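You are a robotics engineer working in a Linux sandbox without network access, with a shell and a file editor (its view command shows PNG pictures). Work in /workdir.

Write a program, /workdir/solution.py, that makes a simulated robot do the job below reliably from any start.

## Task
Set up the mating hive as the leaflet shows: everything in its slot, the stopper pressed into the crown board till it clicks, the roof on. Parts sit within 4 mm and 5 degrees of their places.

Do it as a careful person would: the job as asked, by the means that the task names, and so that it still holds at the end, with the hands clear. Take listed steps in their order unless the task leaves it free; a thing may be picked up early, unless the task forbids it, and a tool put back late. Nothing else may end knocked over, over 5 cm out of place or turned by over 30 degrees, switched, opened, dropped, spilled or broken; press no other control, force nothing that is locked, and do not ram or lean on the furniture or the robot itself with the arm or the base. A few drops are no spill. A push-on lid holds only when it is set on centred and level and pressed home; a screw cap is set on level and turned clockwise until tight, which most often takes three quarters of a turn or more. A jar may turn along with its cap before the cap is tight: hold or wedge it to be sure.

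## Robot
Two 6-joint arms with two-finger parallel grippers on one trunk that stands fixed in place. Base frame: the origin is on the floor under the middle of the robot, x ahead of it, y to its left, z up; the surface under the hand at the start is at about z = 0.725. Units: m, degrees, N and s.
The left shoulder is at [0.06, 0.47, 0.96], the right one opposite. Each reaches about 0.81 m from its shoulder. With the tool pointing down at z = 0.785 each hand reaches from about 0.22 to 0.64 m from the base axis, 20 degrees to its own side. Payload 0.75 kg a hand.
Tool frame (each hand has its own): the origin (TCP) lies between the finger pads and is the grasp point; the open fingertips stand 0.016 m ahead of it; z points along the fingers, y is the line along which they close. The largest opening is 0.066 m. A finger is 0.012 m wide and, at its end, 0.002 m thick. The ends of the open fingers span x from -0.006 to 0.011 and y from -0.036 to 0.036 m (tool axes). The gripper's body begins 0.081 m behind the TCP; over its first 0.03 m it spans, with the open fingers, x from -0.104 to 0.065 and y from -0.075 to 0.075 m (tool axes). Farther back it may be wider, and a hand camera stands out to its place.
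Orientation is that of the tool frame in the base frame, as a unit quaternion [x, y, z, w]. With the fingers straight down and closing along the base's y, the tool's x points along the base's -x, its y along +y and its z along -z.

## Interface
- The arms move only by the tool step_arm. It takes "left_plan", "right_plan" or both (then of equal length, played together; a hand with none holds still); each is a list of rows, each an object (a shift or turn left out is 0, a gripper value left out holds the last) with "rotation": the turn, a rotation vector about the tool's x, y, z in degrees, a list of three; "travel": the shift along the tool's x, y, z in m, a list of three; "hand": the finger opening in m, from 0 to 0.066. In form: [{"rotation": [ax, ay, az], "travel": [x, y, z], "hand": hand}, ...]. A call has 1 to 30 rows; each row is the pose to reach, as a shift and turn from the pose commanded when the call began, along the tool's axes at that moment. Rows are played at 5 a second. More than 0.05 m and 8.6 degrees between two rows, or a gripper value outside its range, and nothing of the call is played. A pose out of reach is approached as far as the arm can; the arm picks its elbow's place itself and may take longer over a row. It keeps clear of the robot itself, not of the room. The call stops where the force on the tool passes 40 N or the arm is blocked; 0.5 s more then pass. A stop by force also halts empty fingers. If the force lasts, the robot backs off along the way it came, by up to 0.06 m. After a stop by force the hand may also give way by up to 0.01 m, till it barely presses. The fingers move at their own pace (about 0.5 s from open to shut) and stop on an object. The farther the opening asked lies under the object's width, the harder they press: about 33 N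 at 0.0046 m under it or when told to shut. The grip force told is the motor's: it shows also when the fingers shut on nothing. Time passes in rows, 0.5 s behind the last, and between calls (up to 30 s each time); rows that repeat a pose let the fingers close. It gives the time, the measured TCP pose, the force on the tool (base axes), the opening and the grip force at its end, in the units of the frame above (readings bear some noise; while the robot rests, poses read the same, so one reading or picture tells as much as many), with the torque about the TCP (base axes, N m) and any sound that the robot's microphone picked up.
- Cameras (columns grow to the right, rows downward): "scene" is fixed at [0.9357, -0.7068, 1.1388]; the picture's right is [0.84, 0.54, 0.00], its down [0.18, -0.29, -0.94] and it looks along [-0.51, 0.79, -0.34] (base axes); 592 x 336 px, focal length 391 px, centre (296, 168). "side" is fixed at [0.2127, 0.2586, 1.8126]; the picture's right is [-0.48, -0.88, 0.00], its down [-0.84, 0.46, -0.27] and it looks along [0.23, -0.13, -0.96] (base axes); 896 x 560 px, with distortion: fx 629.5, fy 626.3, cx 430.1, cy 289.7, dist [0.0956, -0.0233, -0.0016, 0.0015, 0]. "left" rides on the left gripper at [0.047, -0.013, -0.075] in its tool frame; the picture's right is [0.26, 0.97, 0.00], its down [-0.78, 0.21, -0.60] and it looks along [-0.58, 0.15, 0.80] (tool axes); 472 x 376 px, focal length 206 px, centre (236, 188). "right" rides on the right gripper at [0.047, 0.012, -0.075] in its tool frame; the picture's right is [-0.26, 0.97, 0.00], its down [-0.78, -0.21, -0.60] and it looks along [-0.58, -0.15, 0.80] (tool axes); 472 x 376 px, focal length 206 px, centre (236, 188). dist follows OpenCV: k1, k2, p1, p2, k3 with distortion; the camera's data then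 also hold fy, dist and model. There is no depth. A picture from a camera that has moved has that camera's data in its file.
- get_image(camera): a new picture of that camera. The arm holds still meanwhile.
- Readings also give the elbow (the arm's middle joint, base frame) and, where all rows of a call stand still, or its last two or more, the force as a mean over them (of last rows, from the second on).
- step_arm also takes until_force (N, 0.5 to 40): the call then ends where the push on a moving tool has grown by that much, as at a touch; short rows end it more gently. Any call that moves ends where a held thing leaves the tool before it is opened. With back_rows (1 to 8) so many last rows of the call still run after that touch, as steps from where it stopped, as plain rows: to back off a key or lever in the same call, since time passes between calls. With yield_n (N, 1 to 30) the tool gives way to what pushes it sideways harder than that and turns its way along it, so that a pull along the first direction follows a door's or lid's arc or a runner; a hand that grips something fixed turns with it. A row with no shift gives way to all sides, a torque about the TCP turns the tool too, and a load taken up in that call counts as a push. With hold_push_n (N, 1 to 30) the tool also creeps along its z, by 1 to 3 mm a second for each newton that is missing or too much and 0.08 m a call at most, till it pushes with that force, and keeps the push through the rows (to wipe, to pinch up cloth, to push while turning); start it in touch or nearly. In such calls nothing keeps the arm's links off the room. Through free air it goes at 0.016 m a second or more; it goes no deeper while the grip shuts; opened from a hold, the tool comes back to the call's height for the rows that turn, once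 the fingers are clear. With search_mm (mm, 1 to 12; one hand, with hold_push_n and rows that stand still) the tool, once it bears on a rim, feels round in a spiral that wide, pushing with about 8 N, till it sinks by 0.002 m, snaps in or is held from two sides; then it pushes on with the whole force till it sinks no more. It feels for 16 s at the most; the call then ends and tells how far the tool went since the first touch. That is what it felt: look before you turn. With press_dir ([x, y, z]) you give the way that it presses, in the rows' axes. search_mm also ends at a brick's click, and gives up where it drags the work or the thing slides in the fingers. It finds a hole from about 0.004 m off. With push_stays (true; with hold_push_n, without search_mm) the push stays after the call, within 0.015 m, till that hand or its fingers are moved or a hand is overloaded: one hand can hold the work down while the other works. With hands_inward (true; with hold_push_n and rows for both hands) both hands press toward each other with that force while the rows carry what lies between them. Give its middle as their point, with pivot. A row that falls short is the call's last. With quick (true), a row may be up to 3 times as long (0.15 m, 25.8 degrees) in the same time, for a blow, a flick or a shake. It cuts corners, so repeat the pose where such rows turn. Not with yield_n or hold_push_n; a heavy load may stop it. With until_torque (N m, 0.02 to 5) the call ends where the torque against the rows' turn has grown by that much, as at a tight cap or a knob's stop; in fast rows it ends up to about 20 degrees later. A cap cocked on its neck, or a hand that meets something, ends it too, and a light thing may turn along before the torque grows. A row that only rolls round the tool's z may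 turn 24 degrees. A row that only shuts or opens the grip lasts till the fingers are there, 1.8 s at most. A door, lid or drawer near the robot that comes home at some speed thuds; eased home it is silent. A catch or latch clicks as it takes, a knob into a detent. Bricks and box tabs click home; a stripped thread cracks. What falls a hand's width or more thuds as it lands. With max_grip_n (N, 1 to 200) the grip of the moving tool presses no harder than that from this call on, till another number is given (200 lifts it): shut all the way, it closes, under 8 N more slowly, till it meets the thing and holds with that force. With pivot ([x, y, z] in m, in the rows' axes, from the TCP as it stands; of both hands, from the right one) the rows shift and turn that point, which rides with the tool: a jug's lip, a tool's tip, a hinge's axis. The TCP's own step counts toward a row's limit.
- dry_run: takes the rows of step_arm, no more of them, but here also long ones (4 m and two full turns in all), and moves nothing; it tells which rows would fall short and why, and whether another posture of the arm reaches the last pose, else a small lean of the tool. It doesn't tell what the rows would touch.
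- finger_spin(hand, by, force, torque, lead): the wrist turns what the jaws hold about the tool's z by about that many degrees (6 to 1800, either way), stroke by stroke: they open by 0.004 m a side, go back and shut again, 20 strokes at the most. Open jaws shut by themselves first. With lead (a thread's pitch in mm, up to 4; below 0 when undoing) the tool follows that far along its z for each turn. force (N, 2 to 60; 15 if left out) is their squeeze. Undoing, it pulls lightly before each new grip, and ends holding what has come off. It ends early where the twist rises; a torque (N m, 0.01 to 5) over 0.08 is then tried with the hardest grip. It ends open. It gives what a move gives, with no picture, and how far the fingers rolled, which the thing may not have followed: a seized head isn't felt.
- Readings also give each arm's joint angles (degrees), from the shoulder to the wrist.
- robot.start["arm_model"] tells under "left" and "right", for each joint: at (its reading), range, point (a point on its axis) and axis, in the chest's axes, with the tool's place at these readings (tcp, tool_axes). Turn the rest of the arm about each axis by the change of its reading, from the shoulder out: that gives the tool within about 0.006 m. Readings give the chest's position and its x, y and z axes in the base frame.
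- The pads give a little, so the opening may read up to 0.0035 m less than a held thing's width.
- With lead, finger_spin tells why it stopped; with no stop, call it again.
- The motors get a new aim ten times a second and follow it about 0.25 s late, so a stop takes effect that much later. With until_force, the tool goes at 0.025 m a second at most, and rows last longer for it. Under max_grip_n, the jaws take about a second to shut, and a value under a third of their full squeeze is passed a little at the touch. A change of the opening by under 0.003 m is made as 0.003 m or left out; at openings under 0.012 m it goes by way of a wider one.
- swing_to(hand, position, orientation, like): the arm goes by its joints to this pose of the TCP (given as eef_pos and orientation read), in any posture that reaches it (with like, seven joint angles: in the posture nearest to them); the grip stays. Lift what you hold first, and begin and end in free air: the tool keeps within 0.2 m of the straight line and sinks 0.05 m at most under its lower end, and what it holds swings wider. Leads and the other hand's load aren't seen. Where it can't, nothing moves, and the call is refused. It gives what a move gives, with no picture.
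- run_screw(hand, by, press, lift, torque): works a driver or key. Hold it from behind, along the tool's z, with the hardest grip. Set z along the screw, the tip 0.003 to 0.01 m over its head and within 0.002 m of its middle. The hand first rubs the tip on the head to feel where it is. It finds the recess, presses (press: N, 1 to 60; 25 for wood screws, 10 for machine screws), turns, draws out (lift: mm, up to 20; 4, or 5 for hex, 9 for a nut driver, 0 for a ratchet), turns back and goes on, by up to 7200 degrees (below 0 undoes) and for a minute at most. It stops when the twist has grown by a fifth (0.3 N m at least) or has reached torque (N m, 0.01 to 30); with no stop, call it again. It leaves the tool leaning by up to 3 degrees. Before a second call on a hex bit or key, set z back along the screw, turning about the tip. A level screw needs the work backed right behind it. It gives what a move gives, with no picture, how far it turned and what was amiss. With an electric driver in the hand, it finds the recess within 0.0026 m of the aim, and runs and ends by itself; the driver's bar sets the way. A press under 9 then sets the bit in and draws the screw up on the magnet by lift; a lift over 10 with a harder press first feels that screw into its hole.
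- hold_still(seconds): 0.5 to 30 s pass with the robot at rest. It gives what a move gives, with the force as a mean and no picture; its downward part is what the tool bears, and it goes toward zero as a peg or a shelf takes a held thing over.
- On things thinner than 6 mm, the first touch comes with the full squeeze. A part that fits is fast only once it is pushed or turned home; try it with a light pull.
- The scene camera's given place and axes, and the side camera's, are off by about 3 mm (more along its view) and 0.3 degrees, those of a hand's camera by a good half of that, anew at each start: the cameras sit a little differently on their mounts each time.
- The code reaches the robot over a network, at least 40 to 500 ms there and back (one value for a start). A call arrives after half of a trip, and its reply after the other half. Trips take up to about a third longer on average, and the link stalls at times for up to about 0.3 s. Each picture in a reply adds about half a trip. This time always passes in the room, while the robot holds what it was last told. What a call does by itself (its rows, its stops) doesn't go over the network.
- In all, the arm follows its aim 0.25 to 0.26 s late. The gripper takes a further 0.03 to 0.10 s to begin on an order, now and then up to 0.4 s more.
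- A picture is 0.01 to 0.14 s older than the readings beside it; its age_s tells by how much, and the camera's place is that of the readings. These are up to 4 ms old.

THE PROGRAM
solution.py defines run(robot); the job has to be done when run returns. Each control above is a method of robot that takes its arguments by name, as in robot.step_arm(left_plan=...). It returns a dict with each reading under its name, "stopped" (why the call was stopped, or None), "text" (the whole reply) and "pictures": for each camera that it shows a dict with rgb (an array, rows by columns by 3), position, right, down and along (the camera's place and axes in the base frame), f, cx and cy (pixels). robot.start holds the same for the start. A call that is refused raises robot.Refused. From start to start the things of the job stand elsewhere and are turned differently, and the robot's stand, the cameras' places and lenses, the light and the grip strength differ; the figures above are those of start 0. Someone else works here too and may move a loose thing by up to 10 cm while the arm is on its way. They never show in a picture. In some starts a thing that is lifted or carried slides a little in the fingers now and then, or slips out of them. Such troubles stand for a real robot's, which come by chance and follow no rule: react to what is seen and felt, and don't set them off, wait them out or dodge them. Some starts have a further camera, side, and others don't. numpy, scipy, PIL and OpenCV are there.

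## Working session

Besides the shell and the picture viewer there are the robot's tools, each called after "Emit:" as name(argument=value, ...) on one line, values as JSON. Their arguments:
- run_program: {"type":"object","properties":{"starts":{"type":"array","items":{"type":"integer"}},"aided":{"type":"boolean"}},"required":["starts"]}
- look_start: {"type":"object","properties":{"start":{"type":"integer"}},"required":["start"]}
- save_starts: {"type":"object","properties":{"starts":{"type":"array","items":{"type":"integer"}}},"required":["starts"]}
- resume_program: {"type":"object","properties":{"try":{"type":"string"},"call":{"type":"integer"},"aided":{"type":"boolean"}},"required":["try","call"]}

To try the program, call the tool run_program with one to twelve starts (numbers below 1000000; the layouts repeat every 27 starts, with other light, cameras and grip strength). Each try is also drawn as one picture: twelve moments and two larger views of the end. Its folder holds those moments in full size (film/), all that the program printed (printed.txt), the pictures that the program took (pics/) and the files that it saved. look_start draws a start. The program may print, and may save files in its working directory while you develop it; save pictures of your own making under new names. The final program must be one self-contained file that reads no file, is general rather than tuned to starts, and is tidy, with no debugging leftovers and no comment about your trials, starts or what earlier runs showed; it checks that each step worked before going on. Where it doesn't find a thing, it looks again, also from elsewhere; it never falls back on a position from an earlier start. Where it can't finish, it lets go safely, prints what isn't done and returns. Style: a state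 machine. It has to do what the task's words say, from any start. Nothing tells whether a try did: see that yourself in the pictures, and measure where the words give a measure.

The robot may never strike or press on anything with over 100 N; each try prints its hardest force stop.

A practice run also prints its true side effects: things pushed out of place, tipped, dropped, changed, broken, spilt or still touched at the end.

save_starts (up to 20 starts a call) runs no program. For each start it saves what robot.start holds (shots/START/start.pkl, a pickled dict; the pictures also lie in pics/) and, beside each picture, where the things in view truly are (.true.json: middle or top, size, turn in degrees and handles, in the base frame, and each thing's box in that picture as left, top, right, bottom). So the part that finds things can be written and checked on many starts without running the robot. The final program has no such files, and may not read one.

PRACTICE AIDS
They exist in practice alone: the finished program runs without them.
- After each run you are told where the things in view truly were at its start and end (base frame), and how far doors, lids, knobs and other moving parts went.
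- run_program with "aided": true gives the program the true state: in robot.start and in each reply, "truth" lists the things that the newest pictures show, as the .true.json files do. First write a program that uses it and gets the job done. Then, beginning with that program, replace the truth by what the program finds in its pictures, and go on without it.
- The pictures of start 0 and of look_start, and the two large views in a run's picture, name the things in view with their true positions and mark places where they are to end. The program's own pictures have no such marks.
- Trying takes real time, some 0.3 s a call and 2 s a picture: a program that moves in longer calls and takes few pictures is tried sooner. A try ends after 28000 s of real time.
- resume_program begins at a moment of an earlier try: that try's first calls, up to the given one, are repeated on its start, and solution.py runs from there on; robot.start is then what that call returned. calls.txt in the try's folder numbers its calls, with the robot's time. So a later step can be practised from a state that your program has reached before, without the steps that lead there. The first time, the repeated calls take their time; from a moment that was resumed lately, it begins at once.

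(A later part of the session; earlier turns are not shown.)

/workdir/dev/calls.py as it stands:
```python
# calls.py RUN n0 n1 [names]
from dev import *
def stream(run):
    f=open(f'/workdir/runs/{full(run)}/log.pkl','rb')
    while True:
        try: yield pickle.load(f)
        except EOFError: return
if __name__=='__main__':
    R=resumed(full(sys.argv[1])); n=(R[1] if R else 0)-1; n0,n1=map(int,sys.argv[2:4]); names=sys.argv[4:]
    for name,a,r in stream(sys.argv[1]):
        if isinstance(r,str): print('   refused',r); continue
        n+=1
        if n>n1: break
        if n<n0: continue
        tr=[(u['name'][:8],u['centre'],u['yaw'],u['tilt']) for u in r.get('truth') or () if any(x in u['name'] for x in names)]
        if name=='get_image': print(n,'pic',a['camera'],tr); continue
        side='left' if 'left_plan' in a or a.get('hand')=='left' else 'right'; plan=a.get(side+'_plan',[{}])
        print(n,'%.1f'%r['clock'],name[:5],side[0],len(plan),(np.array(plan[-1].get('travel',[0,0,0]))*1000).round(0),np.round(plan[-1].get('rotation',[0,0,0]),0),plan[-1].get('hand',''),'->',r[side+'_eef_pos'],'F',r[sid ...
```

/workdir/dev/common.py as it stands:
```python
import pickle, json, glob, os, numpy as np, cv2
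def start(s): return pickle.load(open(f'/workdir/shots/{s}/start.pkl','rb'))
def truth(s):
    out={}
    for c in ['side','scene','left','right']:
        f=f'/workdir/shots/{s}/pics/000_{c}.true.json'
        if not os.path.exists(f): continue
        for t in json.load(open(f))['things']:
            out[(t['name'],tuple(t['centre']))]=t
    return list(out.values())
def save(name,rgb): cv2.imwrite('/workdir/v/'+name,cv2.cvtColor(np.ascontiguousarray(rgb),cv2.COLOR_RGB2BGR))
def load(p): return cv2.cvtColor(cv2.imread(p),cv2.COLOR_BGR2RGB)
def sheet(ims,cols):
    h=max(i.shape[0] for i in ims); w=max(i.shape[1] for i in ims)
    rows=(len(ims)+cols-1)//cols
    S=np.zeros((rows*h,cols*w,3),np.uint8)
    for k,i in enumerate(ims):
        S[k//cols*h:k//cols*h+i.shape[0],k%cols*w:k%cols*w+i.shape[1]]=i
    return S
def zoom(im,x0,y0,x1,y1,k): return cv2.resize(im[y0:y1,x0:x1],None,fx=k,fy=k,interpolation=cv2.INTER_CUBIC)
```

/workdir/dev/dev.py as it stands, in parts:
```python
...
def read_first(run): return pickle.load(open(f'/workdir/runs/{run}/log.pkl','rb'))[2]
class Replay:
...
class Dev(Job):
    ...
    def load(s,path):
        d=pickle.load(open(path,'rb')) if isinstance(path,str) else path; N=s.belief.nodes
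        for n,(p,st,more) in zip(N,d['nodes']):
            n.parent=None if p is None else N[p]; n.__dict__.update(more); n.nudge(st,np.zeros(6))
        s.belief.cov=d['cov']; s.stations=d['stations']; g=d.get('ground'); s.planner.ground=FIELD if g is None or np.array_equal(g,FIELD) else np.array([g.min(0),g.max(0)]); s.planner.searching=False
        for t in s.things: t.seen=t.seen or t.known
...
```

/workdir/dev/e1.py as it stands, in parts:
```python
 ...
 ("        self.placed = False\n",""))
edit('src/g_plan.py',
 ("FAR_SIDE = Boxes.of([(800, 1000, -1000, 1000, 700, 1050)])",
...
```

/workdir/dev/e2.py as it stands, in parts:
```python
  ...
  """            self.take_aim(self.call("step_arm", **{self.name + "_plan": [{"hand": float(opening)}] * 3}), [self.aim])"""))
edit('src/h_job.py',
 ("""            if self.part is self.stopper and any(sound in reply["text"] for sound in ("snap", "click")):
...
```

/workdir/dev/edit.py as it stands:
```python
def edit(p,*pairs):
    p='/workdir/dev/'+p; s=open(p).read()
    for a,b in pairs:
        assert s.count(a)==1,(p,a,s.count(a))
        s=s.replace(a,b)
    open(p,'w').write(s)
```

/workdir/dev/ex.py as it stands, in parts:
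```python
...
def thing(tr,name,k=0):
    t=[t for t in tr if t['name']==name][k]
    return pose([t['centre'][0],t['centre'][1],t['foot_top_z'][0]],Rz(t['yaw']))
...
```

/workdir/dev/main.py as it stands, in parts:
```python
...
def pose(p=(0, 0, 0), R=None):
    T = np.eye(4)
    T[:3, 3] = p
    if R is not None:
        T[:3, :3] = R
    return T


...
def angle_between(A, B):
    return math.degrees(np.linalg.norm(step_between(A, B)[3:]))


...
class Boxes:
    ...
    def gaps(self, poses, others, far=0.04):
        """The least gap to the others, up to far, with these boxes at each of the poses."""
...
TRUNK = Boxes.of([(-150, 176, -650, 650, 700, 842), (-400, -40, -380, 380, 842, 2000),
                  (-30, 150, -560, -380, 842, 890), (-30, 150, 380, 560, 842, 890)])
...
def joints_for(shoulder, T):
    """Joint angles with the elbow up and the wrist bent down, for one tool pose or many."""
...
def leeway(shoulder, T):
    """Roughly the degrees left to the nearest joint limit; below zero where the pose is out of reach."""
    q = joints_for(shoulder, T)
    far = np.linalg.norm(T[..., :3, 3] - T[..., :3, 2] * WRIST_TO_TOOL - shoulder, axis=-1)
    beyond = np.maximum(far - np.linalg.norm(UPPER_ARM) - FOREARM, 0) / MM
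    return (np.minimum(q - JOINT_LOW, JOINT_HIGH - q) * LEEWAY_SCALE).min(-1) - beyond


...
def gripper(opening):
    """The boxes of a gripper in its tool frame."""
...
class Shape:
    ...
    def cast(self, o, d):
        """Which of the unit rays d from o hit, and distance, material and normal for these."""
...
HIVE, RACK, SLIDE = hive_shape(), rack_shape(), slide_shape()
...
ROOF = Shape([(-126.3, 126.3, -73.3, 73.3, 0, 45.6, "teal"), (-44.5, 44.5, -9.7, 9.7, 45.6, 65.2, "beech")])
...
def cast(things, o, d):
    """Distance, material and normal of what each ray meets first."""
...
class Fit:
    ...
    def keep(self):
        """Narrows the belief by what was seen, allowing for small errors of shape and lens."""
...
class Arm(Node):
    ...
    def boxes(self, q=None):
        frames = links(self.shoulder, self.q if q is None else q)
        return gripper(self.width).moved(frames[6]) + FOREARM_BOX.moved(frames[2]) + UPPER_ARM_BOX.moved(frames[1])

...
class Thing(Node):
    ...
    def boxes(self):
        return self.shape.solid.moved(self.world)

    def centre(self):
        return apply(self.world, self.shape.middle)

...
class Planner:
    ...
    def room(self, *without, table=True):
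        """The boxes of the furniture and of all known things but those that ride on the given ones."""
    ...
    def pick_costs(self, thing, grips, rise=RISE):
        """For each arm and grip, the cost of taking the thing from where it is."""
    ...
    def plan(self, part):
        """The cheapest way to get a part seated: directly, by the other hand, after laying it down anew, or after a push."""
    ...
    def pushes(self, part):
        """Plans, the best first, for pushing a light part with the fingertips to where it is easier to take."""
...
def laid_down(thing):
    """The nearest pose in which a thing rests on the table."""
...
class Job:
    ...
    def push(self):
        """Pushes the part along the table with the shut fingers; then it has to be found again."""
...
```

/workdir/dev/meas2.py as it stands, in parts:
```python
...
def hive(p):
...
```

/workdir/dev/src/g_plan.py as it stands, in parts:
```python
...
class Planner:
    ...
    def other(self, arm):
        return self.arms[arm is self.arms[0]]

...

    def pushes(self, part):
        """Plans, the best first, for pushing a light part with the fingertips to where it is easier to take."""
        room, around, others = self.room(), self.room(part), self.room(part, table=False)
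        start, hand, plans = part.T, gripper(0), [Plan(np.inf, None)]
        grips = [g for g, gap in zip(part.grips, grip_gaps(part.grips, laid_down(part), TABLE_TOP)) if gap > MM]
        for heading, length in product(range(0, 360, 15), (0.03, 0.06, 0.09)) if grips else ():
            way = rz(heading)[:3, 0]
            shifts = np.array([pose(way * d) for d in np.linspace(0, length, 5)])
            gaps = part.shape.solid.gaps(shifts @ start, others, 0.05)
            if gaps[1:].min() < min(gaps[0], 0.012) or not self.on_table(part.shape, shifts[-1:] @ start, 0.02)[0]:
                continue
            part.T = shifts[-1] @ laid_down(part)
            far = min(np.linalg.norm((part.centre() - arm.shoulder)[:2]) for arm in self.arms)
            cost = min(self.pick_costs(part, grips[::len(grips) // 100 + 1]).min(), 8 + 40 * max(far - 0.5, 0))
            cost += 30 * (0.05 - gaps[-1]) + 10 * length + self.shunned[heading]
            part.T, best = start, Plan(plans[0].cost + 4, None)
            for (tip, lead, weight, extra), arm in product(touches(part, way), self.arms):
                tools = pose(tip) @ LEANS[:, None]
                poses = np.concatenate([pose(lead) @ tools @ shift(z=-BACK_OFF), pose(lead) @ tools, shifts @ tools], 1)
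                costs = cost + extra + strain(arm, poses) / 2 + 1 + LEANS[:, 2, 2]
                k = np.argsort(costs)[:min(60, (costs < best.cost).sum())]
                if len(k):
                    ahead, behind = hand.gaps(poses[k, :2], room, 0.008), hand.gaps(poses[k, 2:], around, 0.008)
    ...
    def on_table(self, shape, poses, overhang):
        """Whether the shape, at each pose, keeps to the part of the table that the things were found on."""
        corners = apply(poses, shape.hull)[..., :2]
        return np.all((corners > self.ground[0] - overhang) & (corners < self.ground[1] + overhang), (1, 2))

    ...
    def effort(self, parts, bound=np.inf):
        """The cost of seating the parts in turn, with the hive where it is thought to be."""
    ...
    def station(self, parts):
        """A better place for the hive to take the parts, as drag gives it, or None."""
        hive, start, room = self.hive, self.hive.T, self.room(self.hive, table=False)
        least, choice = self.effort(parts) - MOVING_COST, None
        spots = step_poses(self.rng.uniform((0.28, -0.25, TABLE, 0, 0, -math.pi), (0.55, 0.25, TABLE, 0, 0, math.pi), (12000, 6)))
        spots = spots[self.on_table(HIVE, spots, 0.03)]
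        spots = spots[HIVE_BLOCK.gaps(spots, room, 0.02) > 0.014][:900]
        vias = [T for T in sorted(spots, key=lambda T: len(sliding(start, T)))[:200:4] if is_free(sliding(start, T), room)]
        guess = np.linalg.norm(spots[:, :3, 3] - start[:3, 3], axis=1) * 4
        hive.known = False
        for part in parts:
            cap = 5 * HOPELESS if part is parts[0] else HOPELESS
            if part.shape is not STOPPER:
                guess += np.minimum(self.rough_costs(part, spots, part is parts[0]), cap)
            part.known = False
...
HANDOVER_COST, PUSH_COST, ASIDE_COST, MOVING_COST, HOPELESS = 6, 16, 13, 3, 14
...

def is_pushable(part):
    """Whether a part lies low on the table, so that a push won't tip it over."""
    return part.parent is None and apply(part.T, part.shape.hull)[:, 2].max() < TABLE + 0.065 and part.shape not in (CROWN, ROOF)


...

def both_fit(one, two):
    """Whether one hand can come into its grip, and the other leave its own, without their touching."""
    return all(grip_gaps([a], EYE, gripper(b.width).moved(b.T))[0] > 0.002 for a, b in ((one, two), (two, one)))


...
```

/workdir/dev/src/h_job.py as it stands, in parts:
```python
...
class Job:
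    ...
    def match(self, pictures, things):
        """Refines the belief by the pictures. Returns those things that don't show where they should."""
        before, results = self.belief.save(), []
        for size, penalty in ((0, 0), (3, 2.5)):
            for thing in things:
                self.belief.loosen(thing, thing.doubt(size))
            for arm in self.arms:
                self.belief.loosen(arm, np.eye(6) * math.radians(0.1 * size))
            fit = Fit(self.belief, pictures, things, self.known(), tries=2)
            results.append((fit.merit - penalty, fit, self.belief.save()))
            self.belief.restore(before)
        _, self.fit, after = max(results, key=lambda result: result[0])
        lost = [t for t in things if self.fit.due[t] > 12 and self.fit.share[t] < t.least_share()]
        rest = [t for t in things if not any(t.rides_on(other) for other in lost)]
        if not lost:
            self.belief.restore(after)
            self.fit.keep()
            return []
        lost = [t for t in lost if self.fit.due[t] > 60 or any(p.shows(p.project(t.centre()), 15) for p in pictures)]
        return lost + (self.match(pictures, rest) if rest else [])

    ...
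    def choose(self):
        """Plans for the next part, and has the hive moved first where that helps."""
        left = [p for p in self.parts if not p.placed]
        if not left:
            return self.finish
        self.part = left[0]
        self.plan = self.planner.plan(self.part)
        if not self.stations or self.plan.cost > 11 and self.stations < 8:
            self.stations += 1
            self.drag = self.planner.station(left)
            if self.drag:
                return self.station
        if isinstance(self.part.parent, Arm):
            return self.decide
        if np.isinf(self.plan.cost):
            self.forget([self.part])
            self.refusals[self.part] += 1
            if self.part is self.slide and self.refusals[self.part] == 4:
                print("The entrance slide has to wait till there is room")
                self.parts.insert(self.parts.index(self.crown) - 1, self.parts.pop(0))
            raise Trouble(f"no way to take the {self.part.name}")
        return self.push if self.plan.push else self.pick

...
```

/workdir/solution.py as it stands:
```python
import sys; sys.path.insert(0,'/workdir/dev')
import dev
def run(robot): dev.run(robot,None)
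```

```bash
cd /workdir/runs; grep -v "^ *[0-9]* *[0-9]*s match\|lower True" 052_start1004/log.txt | cut -c1-250 | head -60
```

```text
   3     4s spot mating hive 1 True 0.68/359 [0.5  0.04 0.78] 0.8s hive[ 1. -7.  0.] y+2 t0/0
   3     4s spot crown board 1 True 0.71/115 [0.61 0.41 0.74] 0.3s board[-7. -5.  0.] y+1 t0/0
   7    16s spot hive roof 1 True 0.58/189 [0.4  0.33 0.76] 0.4s roof[-3. -7. -0.] y-0 t0/0
  15    39s spot frame holder 1 True 0.41/111 [ 0.57 -0.24  0.74] 2.7s holder[ 1. -3.  0.] y+0 t0/0
  15    39s spot fondant feeder 1 True 0.64/89 [ 0.43 -0.13  0.77] 0.3s feeder[ 1. -3.  0.] y-0 t0/0
  24    69s spot mating hive 10 True 0.68/813 [0.5  0.04 0.78] 4.9s hive[ 2. -2.  0.] y+1 t0/0
  24    69s spot leaflet 10 True 0.55/428 [0.78 0.05 0.86] 2.1s 
  24    69s spot slide holder 10 True 0.74/296 [ 0.41 -0.25  0.74] 1.8s holder[ 2. -3.  0.] y-0 t0/0
  24    69s spot stopper 10 True 0.70/75 [ 0.46 -0.37  0.74] 1.2s stoppe[ 2. -2.  0.] y+2 t0/0
  24    69s spot entrance slide 10 True 0.39/46 [ 0.62 -0.03  0.73] 8.4s slide[ 3. -5. -1.] y-1 t65/64
  29   103s spot entrance slide 2 False  [ 0.62 -0.03  0.73] 2.8s 
  32   116s spot entrance slide 3 True 0.50/79 [ 0.62 -0.03  0.73] 7.7s slide[ 4. -3.  4.] y-1 t71/64
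  32   116s ALL hive[ 3. -0.  0.] y+1 t0/0 roof[ 5. -1. -0.] y+1 t0/0 holder[ 4. -0.  0.] y+0 t0/0 board[4. 1. 0.] y+1 t0/0 feeder[ 3. -0.  0.] y+0 t0/0 holder[ 3. -2.  0.] y-0 t0/0 slide[ 4. -3.  4.] y-1 t71/64 stoppe[ 3. -2.  0.] y+2 t0/0 exclud[ 5
Sliding the hive within reach
  32   116s take left mating hive tilt 0 q [ -47.   58.   43.    0.   79. -138.] w 14.0
  43   165s    width 13.9
Sliding the hive within reach
  55   186s take left mating hive tilt 0 q [-49.  59.  42.   0.  80.  40.] w 14.0
  64   222s    width 13.9
Pushing the entrance slide to where it is easier to take
 101   318s spot entrance slide 2 True 0.59/99 [ 0.65 -0.04  0.73] 7.1s slide[ 3.  1. -2.] y-0 t65/64
Sliding the hive within reach
 101   318s take left mating hive tilt 15 q [-37.  40.  80. -14.  69. 127.] w 14.0
 111   368s    width 13.9
Sliding the hive within reach
 129   401s take left mating hive tilt 0 q [-46.  44.  71.   0.  65. 134.] w 14.0
 138   430s    width 13.9
Trouble: no way to take the entrance slide
 154   470s spot entrance slide 2 True 0.61/88 [ 0.65 -0.04  0.73] 6.2s slide[ 3.  3. -2.] y+1 t64/64
Trouble: no way to take the entrance slide
 159   496s spot entrance slide 2 True 0.59/101 [ 0.65 -0.04  0.73] 6.9s slide[ 2.  2. -1.] y+0 t64/64
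Trouble: no way to take the entrance slide
 164   523s spot entrance slide 2 True 0.55/107 [ 0.65 -0.04  0.73] 7.3s slide[1. 1. 0.] y+0 t64/64
The entrance slide has to wait till there is room
Trouble: no way to take the entrance slide
 168   541s spot entrance slide 2 True 0.57/99 [ 0.65 -0.04  0.73] 5.6s slide[2. 1. 0.] y-0 t64/64
Taking the queen excluder
 168   541s take right queen excluder tilt 10 q [  17.   37.   80.   -5.   54. -156.] w 4.0
 178   570s    width 3.1
Taking the fondant feeder
 226   649s take right fondant feeder tilt 10 q [ 40.  36.  85.   9.  52. -49.] w 8.0
 236   672s    width 7.8
Taking the comb frame 1
 294   750s take right comb frame 1 tilt 20 q [  36.   50.   59.  -15.   57. -134.] w 18.0
 305   775s    lower False [1.4 0.6 3.1] miss 1.9 F [5.7, 3.5, -2.5]
Trouble: the fingers met something on their way to the comb frame 1
Taking the comb frame 1
 307   779s take right comb frame 1 tilt 40 q [ 40.  44.  76. -46.  39.  75.] w 18.0
 318   803s    width 17.3
Taking the comb frame 2
 361   870s take right comb frame 2 tilt 21 q [ 32.  45.  69. -16.  51.  44.] w 18.0
 372   891s    width 17.3
Taking the comb frame 3
 415   962s take right comb frame 3 tilt 30 q [ 29.  36.  87. -29.  34.  54.] w 18.0
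 428   985s    width 17.3
 455  1031s    lower False [0.4 0.7 3.1] miss 2.3 F [6.1, 5.2, -2.5]
Taking the comb frame 4
 480  1059s take right comb frame 4 tilt 31 q [ 26.  30.  99. -34.  29.  56.] w 18.0
 489  1078s    width 17.3
Trouble: no way to take the entrance slide
```

View /workdir/runs/052_start1004/film.png

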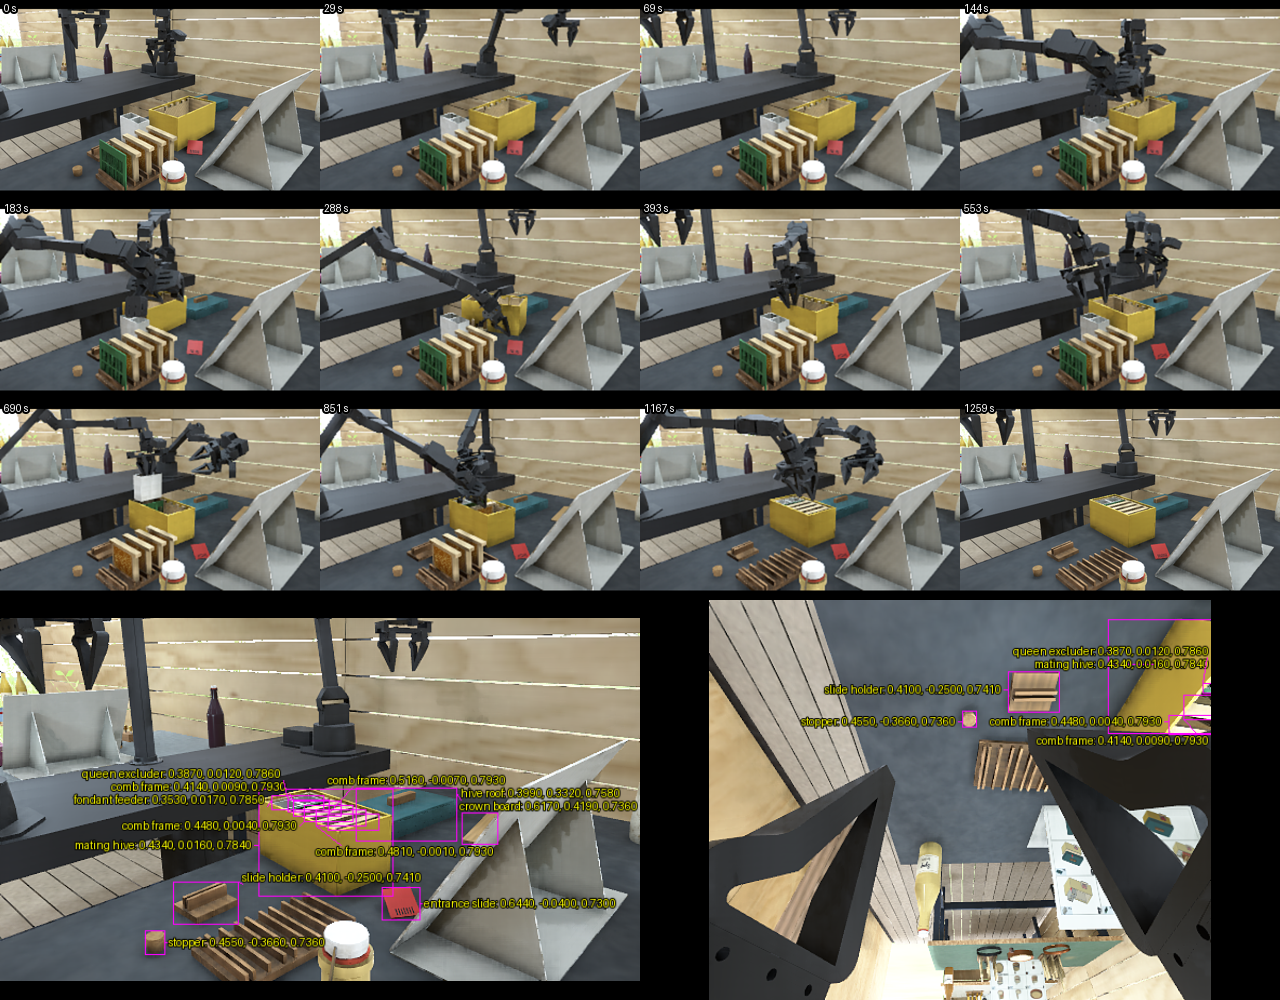

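```bash
cd /workdir/runs; ls 052_start1004/st; sed -n '/Pushing the entr/,/101 .*spot/p' 052_start1004/log.txt | cut -c1-250; cd ../dev; python calls.py 052_start1004 78 98 | cut -c1-200; cat > pp.py <<'E'
from dev import *
from world import topmap
def job_at(run,n):
    r=Replay.__new__(Replay); r.start=read_first(run); r.n=n; r.clock=0; r.truth={}
    j=Dev(r); j.load(f'/workdir/runs/{run}/st/{n:04d}.pkl'); return j
E
python - <<'E'
from pp import *
import glob
ims=[]
for f in sorted(glob.glob('/workdir/runs/052_start1004/st/*.pkl'))[:5]:
    n=int(f[-8:-4]); j=job_at('052_start1004',n); P=j.planner
    pl=P.plan(j.slide); print(n,j.slide.centre()*1000,j.hive.centre()*1000,'plan',pl.cost,pl.arm and pl.arm.name,pl.push and (pl.push.heading,pl.push.weight),'pick',P.pick_costs(j.slide,j.slide.grips).min(1))
    for p in P.pushes(j.slide)[:5]:
        if p.push: print('    ',round(p.cost,1),p.arm.name,p.push.heading,p.push.weight,((p.push.last-p.push.first)[:3,3]*1000).round(0))
E
```

```text
0032.pkl
0055.pkl
0080.pkl
0101.pkl
0129.pkl
0148.pkl
0154.pkl
0159.pkl
0164.pkl
0168.pkl
0226.pkl
0294.pkl
0307.pkl
0361.pkl
0415.pkl
0480.pkl
0528.pkl
0533.pkl
0537.pkl
0541.pkl
0545.pkl
0549.pkl
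0553.pkl
0557.pkl
0561.pkl
Pushing the entrance slide to where it is easier to take
  84   281s match r holder 0.45/21 slide 0.47/119 fr1 0.12/7  0.2s holder[5. 0. 0.] y-0 t0/0 feeder[ 3. -0.  0.] y+0 t0/0
  87   286s match r slide 0.65/116  0.1s slide[5. 0. 1.] y-0 t64/64
  90   291s    lower True [-0.2 -0.6 -0.4] miss 0.7 F [8.0, 7.3, -3.2]
  98   307s match r hive 0.75/129 roof 0.49/5 leafle 0.70/179 holder 0.48/39 board 0.71/74 feeder 0.78/37 fr1 0.85/44  0.7s hive[ 2. -1.  0.] y-0 t0/0 roof[ 1. -4. -0.] y+1 t0/0
 101   318s match l hive 0.77/169 leafle 0.51/122 holder 0.76/103 fr1 0.81/152 fr2 0.85/111 fr3 0.87/95 fr4 0.77/80  1.5s hive[ 1. -0.  0.] y-0 t0/0 roof[ 1. -4. -0.] y+2 t0/0
 101   318s spot entrance slide 2 True 0.59/99 [ 0.65 -0.04  0.73] 7.1s slide[ 3.  1. -2.] y-0 t65/64
78 247.1 step_ l 3 [0 0 0] [0 0 0] 0.066 -> [0.4131, 0.1477, 0.8996] F [2.1, -1.3, -3.5] w 0.066 0.0 [] 
79 250.7 step_ l 13 [-28. -34.  18.] [  8.  26. -54.]  -> [0.452, 0.1261, 0.8957] F [-1.1, 0.9, 1.1] w 0.066 0.0 [] 
80 pic left []
81 273.0 step_ l 21 [-134.  178. -276.] [-16. -27.  90.]  -> [0.3503, 0.395, 1.0953] F [3.3, -1.2, 2.3] w 0.066 0.1 [] 
82 277.1 step_ r 17 [ 66. -40.  58.] [ 15. -34. -90.]  -> [0.5575, -0.0882, 0.9219] F [7.3, 6.1, -0.1] w 0.066 0.1 [] 
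83 281.0 step_ r 16 [79. 24. 84.] [  8.  -9. -53.]  -> [0.5101, -0.0457, 0.842] F [0.2, 0.5, 1.6] w 0.066 0.1 [] 
84 pic right []
85 283.2 step_ r 3 [0 0 0] [0 0 0] 0.0 -> [0.5088, -0.0464, 0.8396] F [-2.9, -3.9, 0.4] w 0.0 19.7 [] 
86 285.6 step_ r 9 [ -7. -15.  79.] [-5. -2.  5.]  -> [0.5652, -0.0229, 0.7841] F [-4.0, -3.8, 1.5] w 0.0 19.5 [] 
87 pic right []
88 287.9 step_ r 6 [-0.  1. 20.] [-0. -0. -0.]  -> [0.5757, -0.0146, 0.7682] F [-3.6, -4.2, 2.5] w 0.0 19.1 [] 
89 289.8 step_ r 6 [ 0.  0. 19.] [-0. -0. -0.]  -> [0.5852, -0.0068, 0.7536] F [-6.1, -5.8, 2.3] w 0.0 19.8 [] 
90 291.3 step_ r 4 [-15.  -3. -13.] [ 0. -1.  0.]  -> [0.5837, -0.008, 0.7532] F [8.0, 7.3, -3.2] w 0.0 19.5 [] 
91 293.4 step_ r 7 [ 21. -10.  13.] [-1.  1. -0.]  -> [0.5931, -0.0177, 0.7523] F [-0.2, -0.5, 1.4] w 0.0 19.7 [] 
92 296.0 step_ r 10 [  9. -28.   1.] [-0. -0. -0.]  -> [0.6137, -0.0381, 0.753] F [-3.6, -1.7, 1.3] w 0.0 19.4 [] 
93 298.5 step_ r 9 [-21.  -7. -64.] [ 1. -2. -0.]  -> [0.5925, -0.0554, 0.7994] F [6.7, 5.5, -2.6] w 0.0 19.7 [] 
94 300.6 step_ r 7 [-13.  -5. -18.] [ 0. -0. -0.]  -> [0.5916, -0.0567, 0.8177] F [1.6, 1.2, -2.8] w 0.0 20.0 [] 
95 302.5 step_ r 6 [-14.  -2. -16.] [-0. -0. -0.]  -> [0.5922, -0.0558, 0.8405] F [4.0, 2.6, -3.1] w 0.0 19.2 [] 
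96 304.3 step_ r 3 [0 0 0] [0 0 0] 0.066 -> [0.5921, -0.0552, 0.8414] F [2.7, 0.9, -3.0] w 0.066 0.0 [] 
97 306.9 step_ r 10 [   6.    9. -122.] [  3.  21. -33.]  -> [0.5285, -0.1018, 0.9359] F [5.4, 4.8, -0.6] w 0.066 0.0 [] 
98 pic right []
32 [620.95 -31.91 733.84] [504.27  43.6  784.  ] plan inf left None pick [inf inf]
55 [619.48 -31.   734.11] [370.95  31.75 784.  ] plan inf left None pick [inf inf]
80 [619.72 -31.52 734.05] [435.18  82.28 784.  ] plan 34.87797360445475 right (315, 0) pick [inf inf]
     18.9 right 315 0 [ 21. -21.   0.]
     19.9 right 300 0 [ 15. -26.   0.]
101 [647.04 -38.66 728.17] [434.49  82.7  784.  ] plan inf left None pick [inf inf]
129 [647.05 -38.64 728.18] [425.22  44.78 784.  ] plan inf left None pick [inf inf]
```

```bash
cd /workdir/dev; sed -n 95,200p src/a_geometry.py; for r in 050_start113 036_start59; do grep -v "^ *[0-9]* *[0-9]*s match\|lower True" ../runs/$r/log.txt | cut -c1-170 | sed -n 8,30p; done; ls ../runs | grep "start5$\|start32$"
```

```text
    return np.block([[R, np.cross(T[:3, 3], R.T).T], [np.zeros((3, 3)), R]])


def spread(x, y, z, about_x, about_y, about_z):
    """Standard deviations of a pose, from mm and degrees."""
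    return np.diag([x * MM, y * MM, z * MM, *np.radians([about_x, about_y, about_z])])


def camera_pose(picture):
    u, _, v = np.linalg.svd(np.array([picture["right"], picture["down"], picture["along"]], float).T)
    return pose(picture["position"], u @ v)


CORNERS = np.array([(x, y, z) for x in (-1, 1) for y in (-1, 1) for z in (-1, 1)], float)


class Boxes:
    """Oriented boxes: a pose and three half sizes each."""

    def __init__(self, poses, halves):
        self.poses, self.halves = np.reshape(poses, (-1, 4, 4)), np.reshape(halves, (-1, 3))

    @classmethod
    def of(cls, spans):
        """From rows (x0, x1, y0, y1, z0, z1) in mm."""
        spans = np.array([s[:6] for s in spans], float).reshape(-1, 3, 2) * MM
        return cls([pose(c) for c in spans.mean(2)], np.ptp(spans, axis=2) / 2)

    def __add__(self, other):
        return Boxes(np.vstack([self.poses, other.poses]), np.vstack([self.halves, other.halves]))

    def moved(self, T):
        return Boxes(T @ self.poses, self.halves)

    def corners(self):
        return apply(self.poses, CORNERS * self.halves[:, None])

    def gaps(self, poses, others, far=0.04):
        """The least gap to the others, up to far, with these boxes at each of the poses."""
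        placed = np.reshape(poses, (-1, 1, 4, 4)) @ self.poses
        out = np.full(len(placed), far)
        back = inv(others.poses)
        radius = np.linalg.norm(self.halves, axis=1)
        for first in range(0, len(placed), 100):
            mine = placed[first:first + 100]
            local = np.abs(apply(back, mine[..., :3, 3].reshape(-1, 3))) - others.halves[:, None]
            near = np.linalg.norm(np.maximum(local, 0), axis=2).reshape(len(back), len(mine), -1) < radius + far
            b, n, a = np.nonzero(near)
            np.minimum.at(out, n + first, separation(back[b] @ mine[n, a], others.halves[b], self.halves[a]))
        return out

    def hide(self, origins, targets):
        """Whether a box lies between each origin and its target."""
        back = inv(self.poses)
        a, b = apply(back, origins), apply(back, targets)
        d = np.where(np.abs(b - a) < 1e-9, 1e-9, b - a)
        one, two = (-self.halves[:, None] - a) / d, (self.halves[:, None] - a) / d
        enter, leave = np.minimum(one, two).max(2), np.maximum(one, two).min(2)
        return ((enter < leave) & (leave > 0) & (enter < 0.98)).any(0)


def separation(T, a, b):
    """Separating axis gaps between boxes a at the origin and boxes b at the poses T."""
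    R, t = T[:, :3, :3], T[:, :3, 3]
    A = np.abs(R)
    best = np.maximum((np.abs(t) - a - (A * b[:, None]).sum(2)).max(1),
                      (np.abs((R * t[:, :, None]).sum(1)) - b - (A * a[:, :, None]).sum(1)).max(1))
    for i in range(3):
        j, k = (i + 1) % 3, (i + 2) % 3
        apart = np.abs(t[:, k, None] * R[:, j] - t[:, j, None] * R[:, k])
        reach = (a[:, j, None] * A[:, k] + a[:, k, None] * A[:, j]
                 + np.roll(b, -1, 1) * np.roll(A[:, i], -2, 1) + np.roll(b, -2, 1) * np.roll(A[:, i], -1, 1))
        length = np.sqrt(np.maximum(1 - R[:, i] ** 2, 1e-9))
        best = np.maximum(best, np.where(length > 0.05, (apart - reach) / length, -1).max(1))
    return best


# ------------------------------------------------------------------ the robot's build

UPPER_ARM = np.array([0.06, 0, 0.3])
FOREARM, WRIST_TO_TOOL = 0.3, 0.1997
JOINT_AXES = np.eye(3)[[2, 1, 1, 2, 1, 2]]
JOINT_OFFSETS = np.array([(0, 0, 0), (0, 0, 0), UPPER_ARM, (0, 0, FOREARM), (0, 0, 0), (0, 0, 0)])
JOINT_LOW = np.array([-120, -85, 20, -125, 8, -174])
JOINT_HIGH = np.array([120, 71.5, 160, 125, 125, 174])
LEEWAY_SCALE = np.array([1, 3, 1, 1, 1.5, 1.5])
DOWN = ry(180)

# Cross sections of a finger in mm: tool z, x from and to, inner and outer face.
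FINGER = np.array([(16, -1, 8, 0, 2.5), (-5, -8, 13, 0.5, 9), (-30, -19, 20, 2, 17),
                   (-45, -25, 26, 3, 26), (-55, -25, 26, 3.5, 27), (-81, -22, 18, 4, 26)])
PALM = Boxes.of([(-29, 29, -77, 77, -112, -74), (0, 66, -29, 29, -112, -69),
                 (-105, 0, -33, 33, -150, -77), (-45, 45, -40, 40, -200, -112)])
FOREARM_BOX = Boxes.of([(-40, 40, -45, 45, -40, 320)])
UPPER_ARM_BOX = Boxes.of([(-40, 80, -55, 55, 0, 330)])
TRUNK = Boxes.of([(-150, 176, -650, 650, 700, 842), (-400, -40, -380, 380, 842, 2000),
                  (-30, 150, -560, -380, 842, 890), (-30, 150, 380, 560, 842, 890)])
TABLE_TOP = Boxes.of([(0, 1500, -1000, 1000, 600, TABLE / MM)])


def links(shoulder, q):
    """The frames of the six joints and of the tool, for one set of joint angles (degrees) or many."""
    q = np.radians(q)
    frames, T = [], pose(shoulder)
    for k, (offset, axis) in enumerate(zip(JOINT_OFFSETS, JOINT_AXES)):
        a, b = (0, 1) if axis[2] else (2, 0)
  24    76s spot slide holder 10 True 0.76/294 [ 0.41 -0.25  0.74] 2.5s holder[ 4. -2.  0.] y+0 t0/0
  24    76s spot stopper 10 True 0.72/74 [ 0.46 -0.37  0.74] 1.5s stoppe[ 4. -2.  0.] y+37 t0/0
  24    76s spot entrance slide 10 False  [ 0.63 -0.04  0.74] 10.3s 
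  29   114s spot entrance slide 2 False  [ 0.63 -0.04  0.74] 5.5s 
  33   135s spot entrance slide 3 False  [ 0.63 -0.04  0.74] 9.5s 
  36   155s spot entrance slide 4 True 0.39/92 [ 0.62 -0.03  0.72] 9.3s slide[ 4. -1. -6.] y-2 t74/64
  36   155s ALL hive[ 2. -0.  0.] y+1 t0/0 roof[ 0. -1. -0.] y+0 t0/0 holder[2. 0. 0.] y+0 t0/0 board[-0.  1.  0.] y+1 t0/0 feeder[ 1. -0.  0.] y-0 t0/0 holder[ 2. -0.  0
Sliding the hive within reach
  38   192s take left mating hive tilt 0 q [-47.  59.  41.   0.  80.  42.] w 14.0
  47   214s    width 13.9
Trouble: no way to take the entrance slide
  69   274s spot entrance slide 2 True 0.52/92 [ 0.62 -0.03  0.73] 7.8s slide[ 2. -2.  1.] y-0 t65/64
Sliding the hive within reach
  69   274s take left mating hive tilt 0 q [-47.  56.  48.   0.  77. 149.] w 14.0
  78   327s    width 13.9
Pushing the entrance slide to where it is easier to take
 112   428s spot entrance slide 2 True 0.58/83 [ 0.61 -0.02  0.73] 6.4s slide[ 1. -1. -1.] y+0 t64/64
Sliding the hive within reach
 112   428s take left mating hive tilt 0 q [-57.  37.  84.   0.  59.  35.] w 14.0
 120   475s    width 13.9
Taking the entrance slide
 130   495s take left entrance slide tilt 47 q [-39.  69.  45. -28.  23.  50.] w 51.1
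 137   523s    width 48.3
025_start5
026_start32
030_start5grep: ../runs/036_start59/log.txt: No such file or directory
```

```bash
cd /workdir/dev; python - <<'E'
from pp import *
for n in (80,148):
    j=job_at('052_start1004',n); P=j.planner; part=j.slide
    print(n,'laid diff',np.abs(laid_down(part)-part.T).max()); part.T=laid_down(part)
    c=part.centre(); print(c*1000, part.T[:3,:3])
    for p in P.pushes(part)[:6]:
        if p.push: print('    ',round(p.cost,1),p.arm.name,p.push.heading,p.push.weight,((p.push.last-p.push.first)[:3,3]*1000).round(0))
    depth,_,normal=cast([part],c+Z/10,-Z[None]); print('normal',normal,depth)
    tip=c+Z*(0.1-depth[0])
    for arm in j.arms:
        tools=pose(tip)@LEANS; lw=leeway(arm.shoulder,tools); k=np.argsort(-lw)[:3]
        print(arm.name,'dist',np.linalg.norm((tip-arm.shoulder)[:2]),'best leeway',lw[k],np.degrees(np.arccos(-LEANS[k,2,2])),[joints_for(arm.shoulder,tools[i]).round(0) for i in k])
        ok=lw>4
        if ok.any(): print('  n',ok.sum(),'gaps',gripper(0).gaps(tools[ok],P.room(part),0.02).max())
print(len(LEANS),np.unique(np.degrees(np.arccos(-LEANS[:,2,2])).round(),return_counts=True))
E
```

```text
80 laid diff 0.1222544566902442
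[619.72 -31.52 730.74] [[-0.86  0.23 -0.47]
 [-0.52 -0.38  0.77]
 [ 0.    0.9   0.44]]
     18.0 right 165 5 [-29.   8.   0.]
     18.2 right 150 5 [-26.  15.   0.]
     18.5 right 135 5 [-21.  21.   0.]
     18.9 right 315 0 [ 21. -21.   0.]
     19.3 right 120 5 [-15.  26.   0.]
     19.9 right 300 0 [ 15. -26.   0.]
normal [[ 0.23 -0.38  0.9 ]] [0.09]
left dist 0.7515343909217312 best leeway [-4.96 -5.23 -5.31] [51. 51. 51.] [array([-41.,  73.,  39., -10.,  17., 162.]), array([ -41.,   73.,   39.,  -11.,   17., -137.]), array([-41.,  73.,  39., -10.,  17., 132.])]
right dist 0.7110180396032999 best leeway [17.84 17.67 17.59] [40. 40. 40.] [array([ 36.,  66.,  49.,  13.,  26., 162.]), array([  37.,   66.,   48.,   12.,   27., -137.]), array([  40.,   66.,   49.,  -14.,   27., -159.])]
  n 98 gaps 0.013131207137925646
148 laid diff 0.019109693135662353
[647.07 -38.56 730.74] [[-0.58  0.36 -0.73]
 [-0.82 -0.25  0.52]
 [ 0.    0.9   0.44]]
normal [[ 0.36 -0.25  0.9 ]] [0.09]
left dist 0.7767165355153858 best leeway [-52.6  -52.84 -52.9 ] [51. 51. 51.] [array([-40.,  87.,  11.,  -8.,  31., 160.]), array([-40.,  86.,  11.,  -7.,  32., 129.]), array([ -40.,   87.,   11.,   -8.,   32., -140.])]
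right dist 0.728553841373401 best leeway [10.79 10.61 10.43] [46. 46. 46.] [array([  38.,   68.,   47.,  -17.,   20., -158.]), array([ 38.,  68.,  47., -16.,  20., 141.]), array([  38.,   68.,   47.,  -17.,   20., -128.])]
  n 43 gaps -0.02557023811484262
1103 (array([ 0., 15., 30., 40., 46., 51.]), array([ 12, 288, 288, 236, 161, 118]))
```

```bash
cd /workdir/dev; python - <<'E'
from edit import edit
edit('src/g_plan.py',
("""        for heading, length in product(range(0, 360, 15), (0.03, 0.06, 0.09)) if grips else ():
""","""        farthest = max(self.distance(part) - 0.01, 0.66)
        for heading, length in product(range(0, 360, 15), (0.03, 0.06, 0.09)) if grips else ():
"""),
("""            far = min(np.linalg.norm((part.centre() - arm.shoulder)[:2]) for arm in self.arms)
            cost = min(self.pick_costs(part, grips[::len(grips) // 100 + 1]).min(), 8 + 40 * max(far - 0.5, 0))
""","""            far = self.distance(part)
            cost = min(self.pick_costs(part, grips[::len(grips) // 100 + 1]).min(), 8 + 40 * max(far - 0.5, 0) if far < farthest else np.inf)
"""),
("""    def pushes(self, part):
""","""    def distance(self, thing):
        return min(np.linalg.norm((thing.centre() - arm.shoulder)[:2]) for arm in self.arms)

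    def pushes(self, part):
"""),
("""        least, choice = self.effort(parts) - MOVING_COST, None
""","""        least, choice = self.effort(parts) - MOVING_COST + HOPELESS * is_cramped(start)[0], None
"""),
("""        spots = spots[self.on_table(HIVE, spots, 0.03)]
""","""        spots = spots[self.on_table(HIVE, spots, 0.03) & ~is_cramped(spots, 0.017)]
"""),
("""def is_pushable(part):
""","""def is_cramped(hives, margin=0.01):
    \"\"\"Whether the roof would come too near the robot, for each pose of the hive.\"\"\"
    return ROOF.solid.gaps(hives, TRUNK, 0.02) < margin


def is_pushable(part):
"""))
edit('src/h_job.py',
("""        if not self.stations or self.plan.cost > 11 and self.stations < 8:
""","""        if not self.stations or (self.plan.cost > 11 or is_cramped(self.hive.world)[0]) and self.stations < 8:
"""),
("""            self.fit.keep()
            for member in family:
""","""            self.fit.keep()
            thing.T = at_rest(thing, others) if thing.tumbles else thing.T
            for member in family:
"""))
edit('src/g_plan.py',("""def both_fit(one, two):
""","""def at_rest(thing, others):
    \"\"\"The thing's pose; laid down if it is nearly so, and has nothing else to rest on.\"\"\"
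    flat = laid_down(thing)
    gaps = thing.shape.solid.gaps(np.array([thing.T, flat]), sum((other.boxes() for other in others), TRUNK))
    return flat if angle_between(flat, thing.T) < 15 and gaps.min() > 0.004 else thing.T


def both_fit(one, two):
"""))
E
./build.sh; python lint.py | grep -v unused; cd ../runs; for r in 052_start1003 052_start1006; do echo "== $r"; grep -n -B14 -A8 "^Trouble: the stopper did not" $r/log.txt | cut -c1-260; done
```

```text
long lines 1 lines 2387
== 052_start1003
219- 549  1207s match lr board 0.50/261 hive 0.62/422 | off [ 0.2  0.4 -0.1] [ 0.8  0.2 -0.4]  0.5s board[-2.  4.  0.] y+1 t1/0 hive[-2.  4.  0.] y+1 t0/0
220-Taking the stopper
221- 549  1207s take right stopper tilt 0 q [  7.  29. 115.   0.  36. 127.] w 26.0
222- 552  1218s match r holder 0.42/92 holder 0.72/149 stoppe 0.57/36  0.2s holder[3. 6. 0.] y+1 t0/0 holder[3. 3. 0.] y+1 t0/0
223- 555  1222s match r stoppe 0.45/53  0.1s stoppe[7. 6. 0.] y-20 t0/0
224- 557  1227s    lower True [-0.5  0.1  0.4] miss 0.5 F [-2.7, 0.2, 0.8]
225- 558  1229s    width 24.1
226- 561  1233s match r stoppe 0.58/34  0.1s stoppe[6. 6. 1.] y-20 t4/0
227- 566  1248s match rl stoppe 0.23/31 hive 0.64/424 board 0.54/328 | off [ 0.2  0.7 35.3] [-3.4 -0.6  0.4]  0.7s stoppe[-2.  3.  0.] y-16 t4/6 hive[-3.  5.  0.] y+1 t0/0
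228- 568  1254s    lower True [-0.1 -0.5  0.7] miss 0.6 F [-4.5, -6.8, -0.7]
229- 570  1254s match rl hive 0.64/346 board 0.56/268  0.6s hive[-2.  5.  0.] y+1 t0/0 board[-2.  5.  0.] y+1 t0/0
230- 571  1258s    lower True [-0.1 -0.2  1. ] miss 0.4 F [0.6, 0.2, 4.2]
231- 573  1258s match rl hive 0.62/326 board 0.56/231  0.5s hive[-2.  5.  0.] y+1 t0/0 board[-1.  4.  0.] y+1 t0/0
232- 587  1283s match rl stoppe 0.60/33 hive 0.61/504 board 0.55/307 | off [0.8 0.9 0. ] [ 0.1 -0.1  0.1]  0.8s stoppe[-2.  4.  0.] y-15 t0/0 hive[-3.  5.  0.] y+1 t0/0
233:Trouble: the stopper did not click
234-Taking the stopper
235- 598  1307s take left stopper tilt 0 q [ -60.   45.   58.   -0.   77. -112.] w 26.0
236- 602  1321s match l hive 0.54/237 board 0.53/167 stoppe 0.29/12 | off [ 4.3  1.4 -0.2] [0.1 0.1 0. ]  0.7s hive[-4.  2.  0.] y+1 t0/0 board[-3.  2. -1.] y+1 t0/0
237- 605  1327s match l stoppe 0.32/19 hive 0.55/224 | off [ 3.2  1.7 -1.6] [ 0.1  0.8 -0. ]  0.3s stoppe[-4.  2.  0.] y-14 t1/12 hive[-3.  2.  0.] y+1 t0/0
238- 607  1332s    lower True [-0.6 -0.5  1.5] miss 1.0 F [0.3, -0.7, 2.3]
239- 608  1334s    width 25.9
240- 611  1338s match l stoppe 0.13/27  0.1s stoppe[-3.  3. -2.] y-15 t3/15
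241- 616  1347s match lr stoppe 0.25/38 hive 0.55/466 board 0.55/352 | off [ 1.1 -1.1 34.3] [-3.2  0.2 -0. ]  0.7s stoppe[-3.  4. -2.] y-15 t3/14 hive[-4.  2.  0.] y+1 t0/0
== 052_start1006
201- 573   933s match rl stoppe 0.30/46 hive 0.64/410 board 0.55/272 | off [ 5.3  1.2 29.8] [0.9 1.8 0.7]  0.8s stoppe[-4. -1. -0.] y-36 t2/2 hive[-3. -1. -0.] y+0 t0/0
202- 577   940s    lower True [ 0.  -0.4 -1.3] miss 0.6 F [5.5, 8.8, -1.0]
203- 579   940s match rl hive 0.63/376 board 0.56/272  0.6s hive[-4. -0. -0.] y+0 t0/0 board[-4.  0.  1.] y+0 t0/0
204- 580   943s    lower True [0.2 0.3 1.4] miss 0.7 F [1.2, 1.2, 1.8]
205- 582   943s match rl hive 0.64/367 board 0.59/254  0.6s hive[-4. -0. -0.] y+0 t0/0 board[-4.  0.  1.] y+0 t0/0
206-   [587] stopped in row 6 (right hand): the force on the tool passed its limit at 40 N (the readings are from after the stop); the commanded pose is now the measured one
207-Trouble: the right arm was stopped (stopped in row 6 (right hand): the force on the tool passed its limit at 40 N (the readings are from after the stop); the commanded pose is now the measured one)
208- 590   956s match r stoppe 0.45/25  0.1s stoppe[-2. -0. -1.] y-37 t1/0
209- 595   962s match rl stoppe 0.37/32 hive 0.71/332 board 0.57/244 | off [ 0.4 -2.2 38. ] [-0.3  0.1  0.2]  0.8s stoppe[-1. -2. -2.] y-37 t0/1 hive[-3. -1. -0.] y+0 t0/0
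210- 597   967s    lower True [ 0.   0.4 -0.5] miss 0.5 F [-2.3, -2.8, 1.0]
211- 599   967s match rl hive 0.70/312 board 0.56/231  0.6s hive[-3. -2. -0.] y+0 t0/0 board[-3. -1.  1.] y+0 t0/0
212- 602   972s    lower True [ 1.2 -0.6  1.1] miss 1.5 F [1.8, 1.0, -3.1]
213- 604   972s match rl hive 0.70/299 board 0.58/224  0.5s hive[-2. -2. -0.] y+0 t0/0 board[-3. -1.  1.] y+0 t0/0
214- 618   993s match rl stoppe 0.47/48 hive 0.70/388 board 0.63/226 | off [1.  1.9 1.5] [ 0.3 -1.3  0.4]  0.7s stoppe[-2. -2. -0.] y-37 t1/0 hive[-2. -1. -0.] y-0 t0/0
215:Trouble: the stopper did not click
216-Taking the stopper
217- 630  1014s take left stopper tilt 14 q [-56.  40.  69.   5.  58. 158.] w 26.0
218- 634  1029s match l hive 0.52/172 board 0.51/114 slide 0.54/11 stoppe 0.25/9 | off [0.9 1.9 1.8] [ 0.3 -1.4  0.4]  0.5s hive[-2. -2. -0.] y+0 t0/0 board[-2. -2.  1.] y-0 t1/0
219- 637  1033s match l stoppe 0.33/9 hive 0.46/169 | off [1.1 1.9 2.1] [ 0.3 -1.5  0.4]  0.2s stoppe[-1. -2.  3.] y-43 t1/11 hive[-2. -1. -0.] y+0 t0/0
220- 642  1041s    lower True [-0.3 -0.7  0.4] miss 0.8 F [-1.0, -0.7, -2.4]
221- 643  1042s    width 24.6
222- 646  1046s match l stoppe 0.23/10  0.1s stoppe[-1. -4.  4.] y-44 t1/11
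223- 654  1074s match lr stoppe 0.17/39 hive 0.56/435 board 0.54/347 | off [-1.1  1.9 35.6] [ 2.  -0.1  0. ]  0.6s stoppe[-4. -2.  4.] y-44 t2/13 hive[-3. -1. -0.] y-0 t0/0
```

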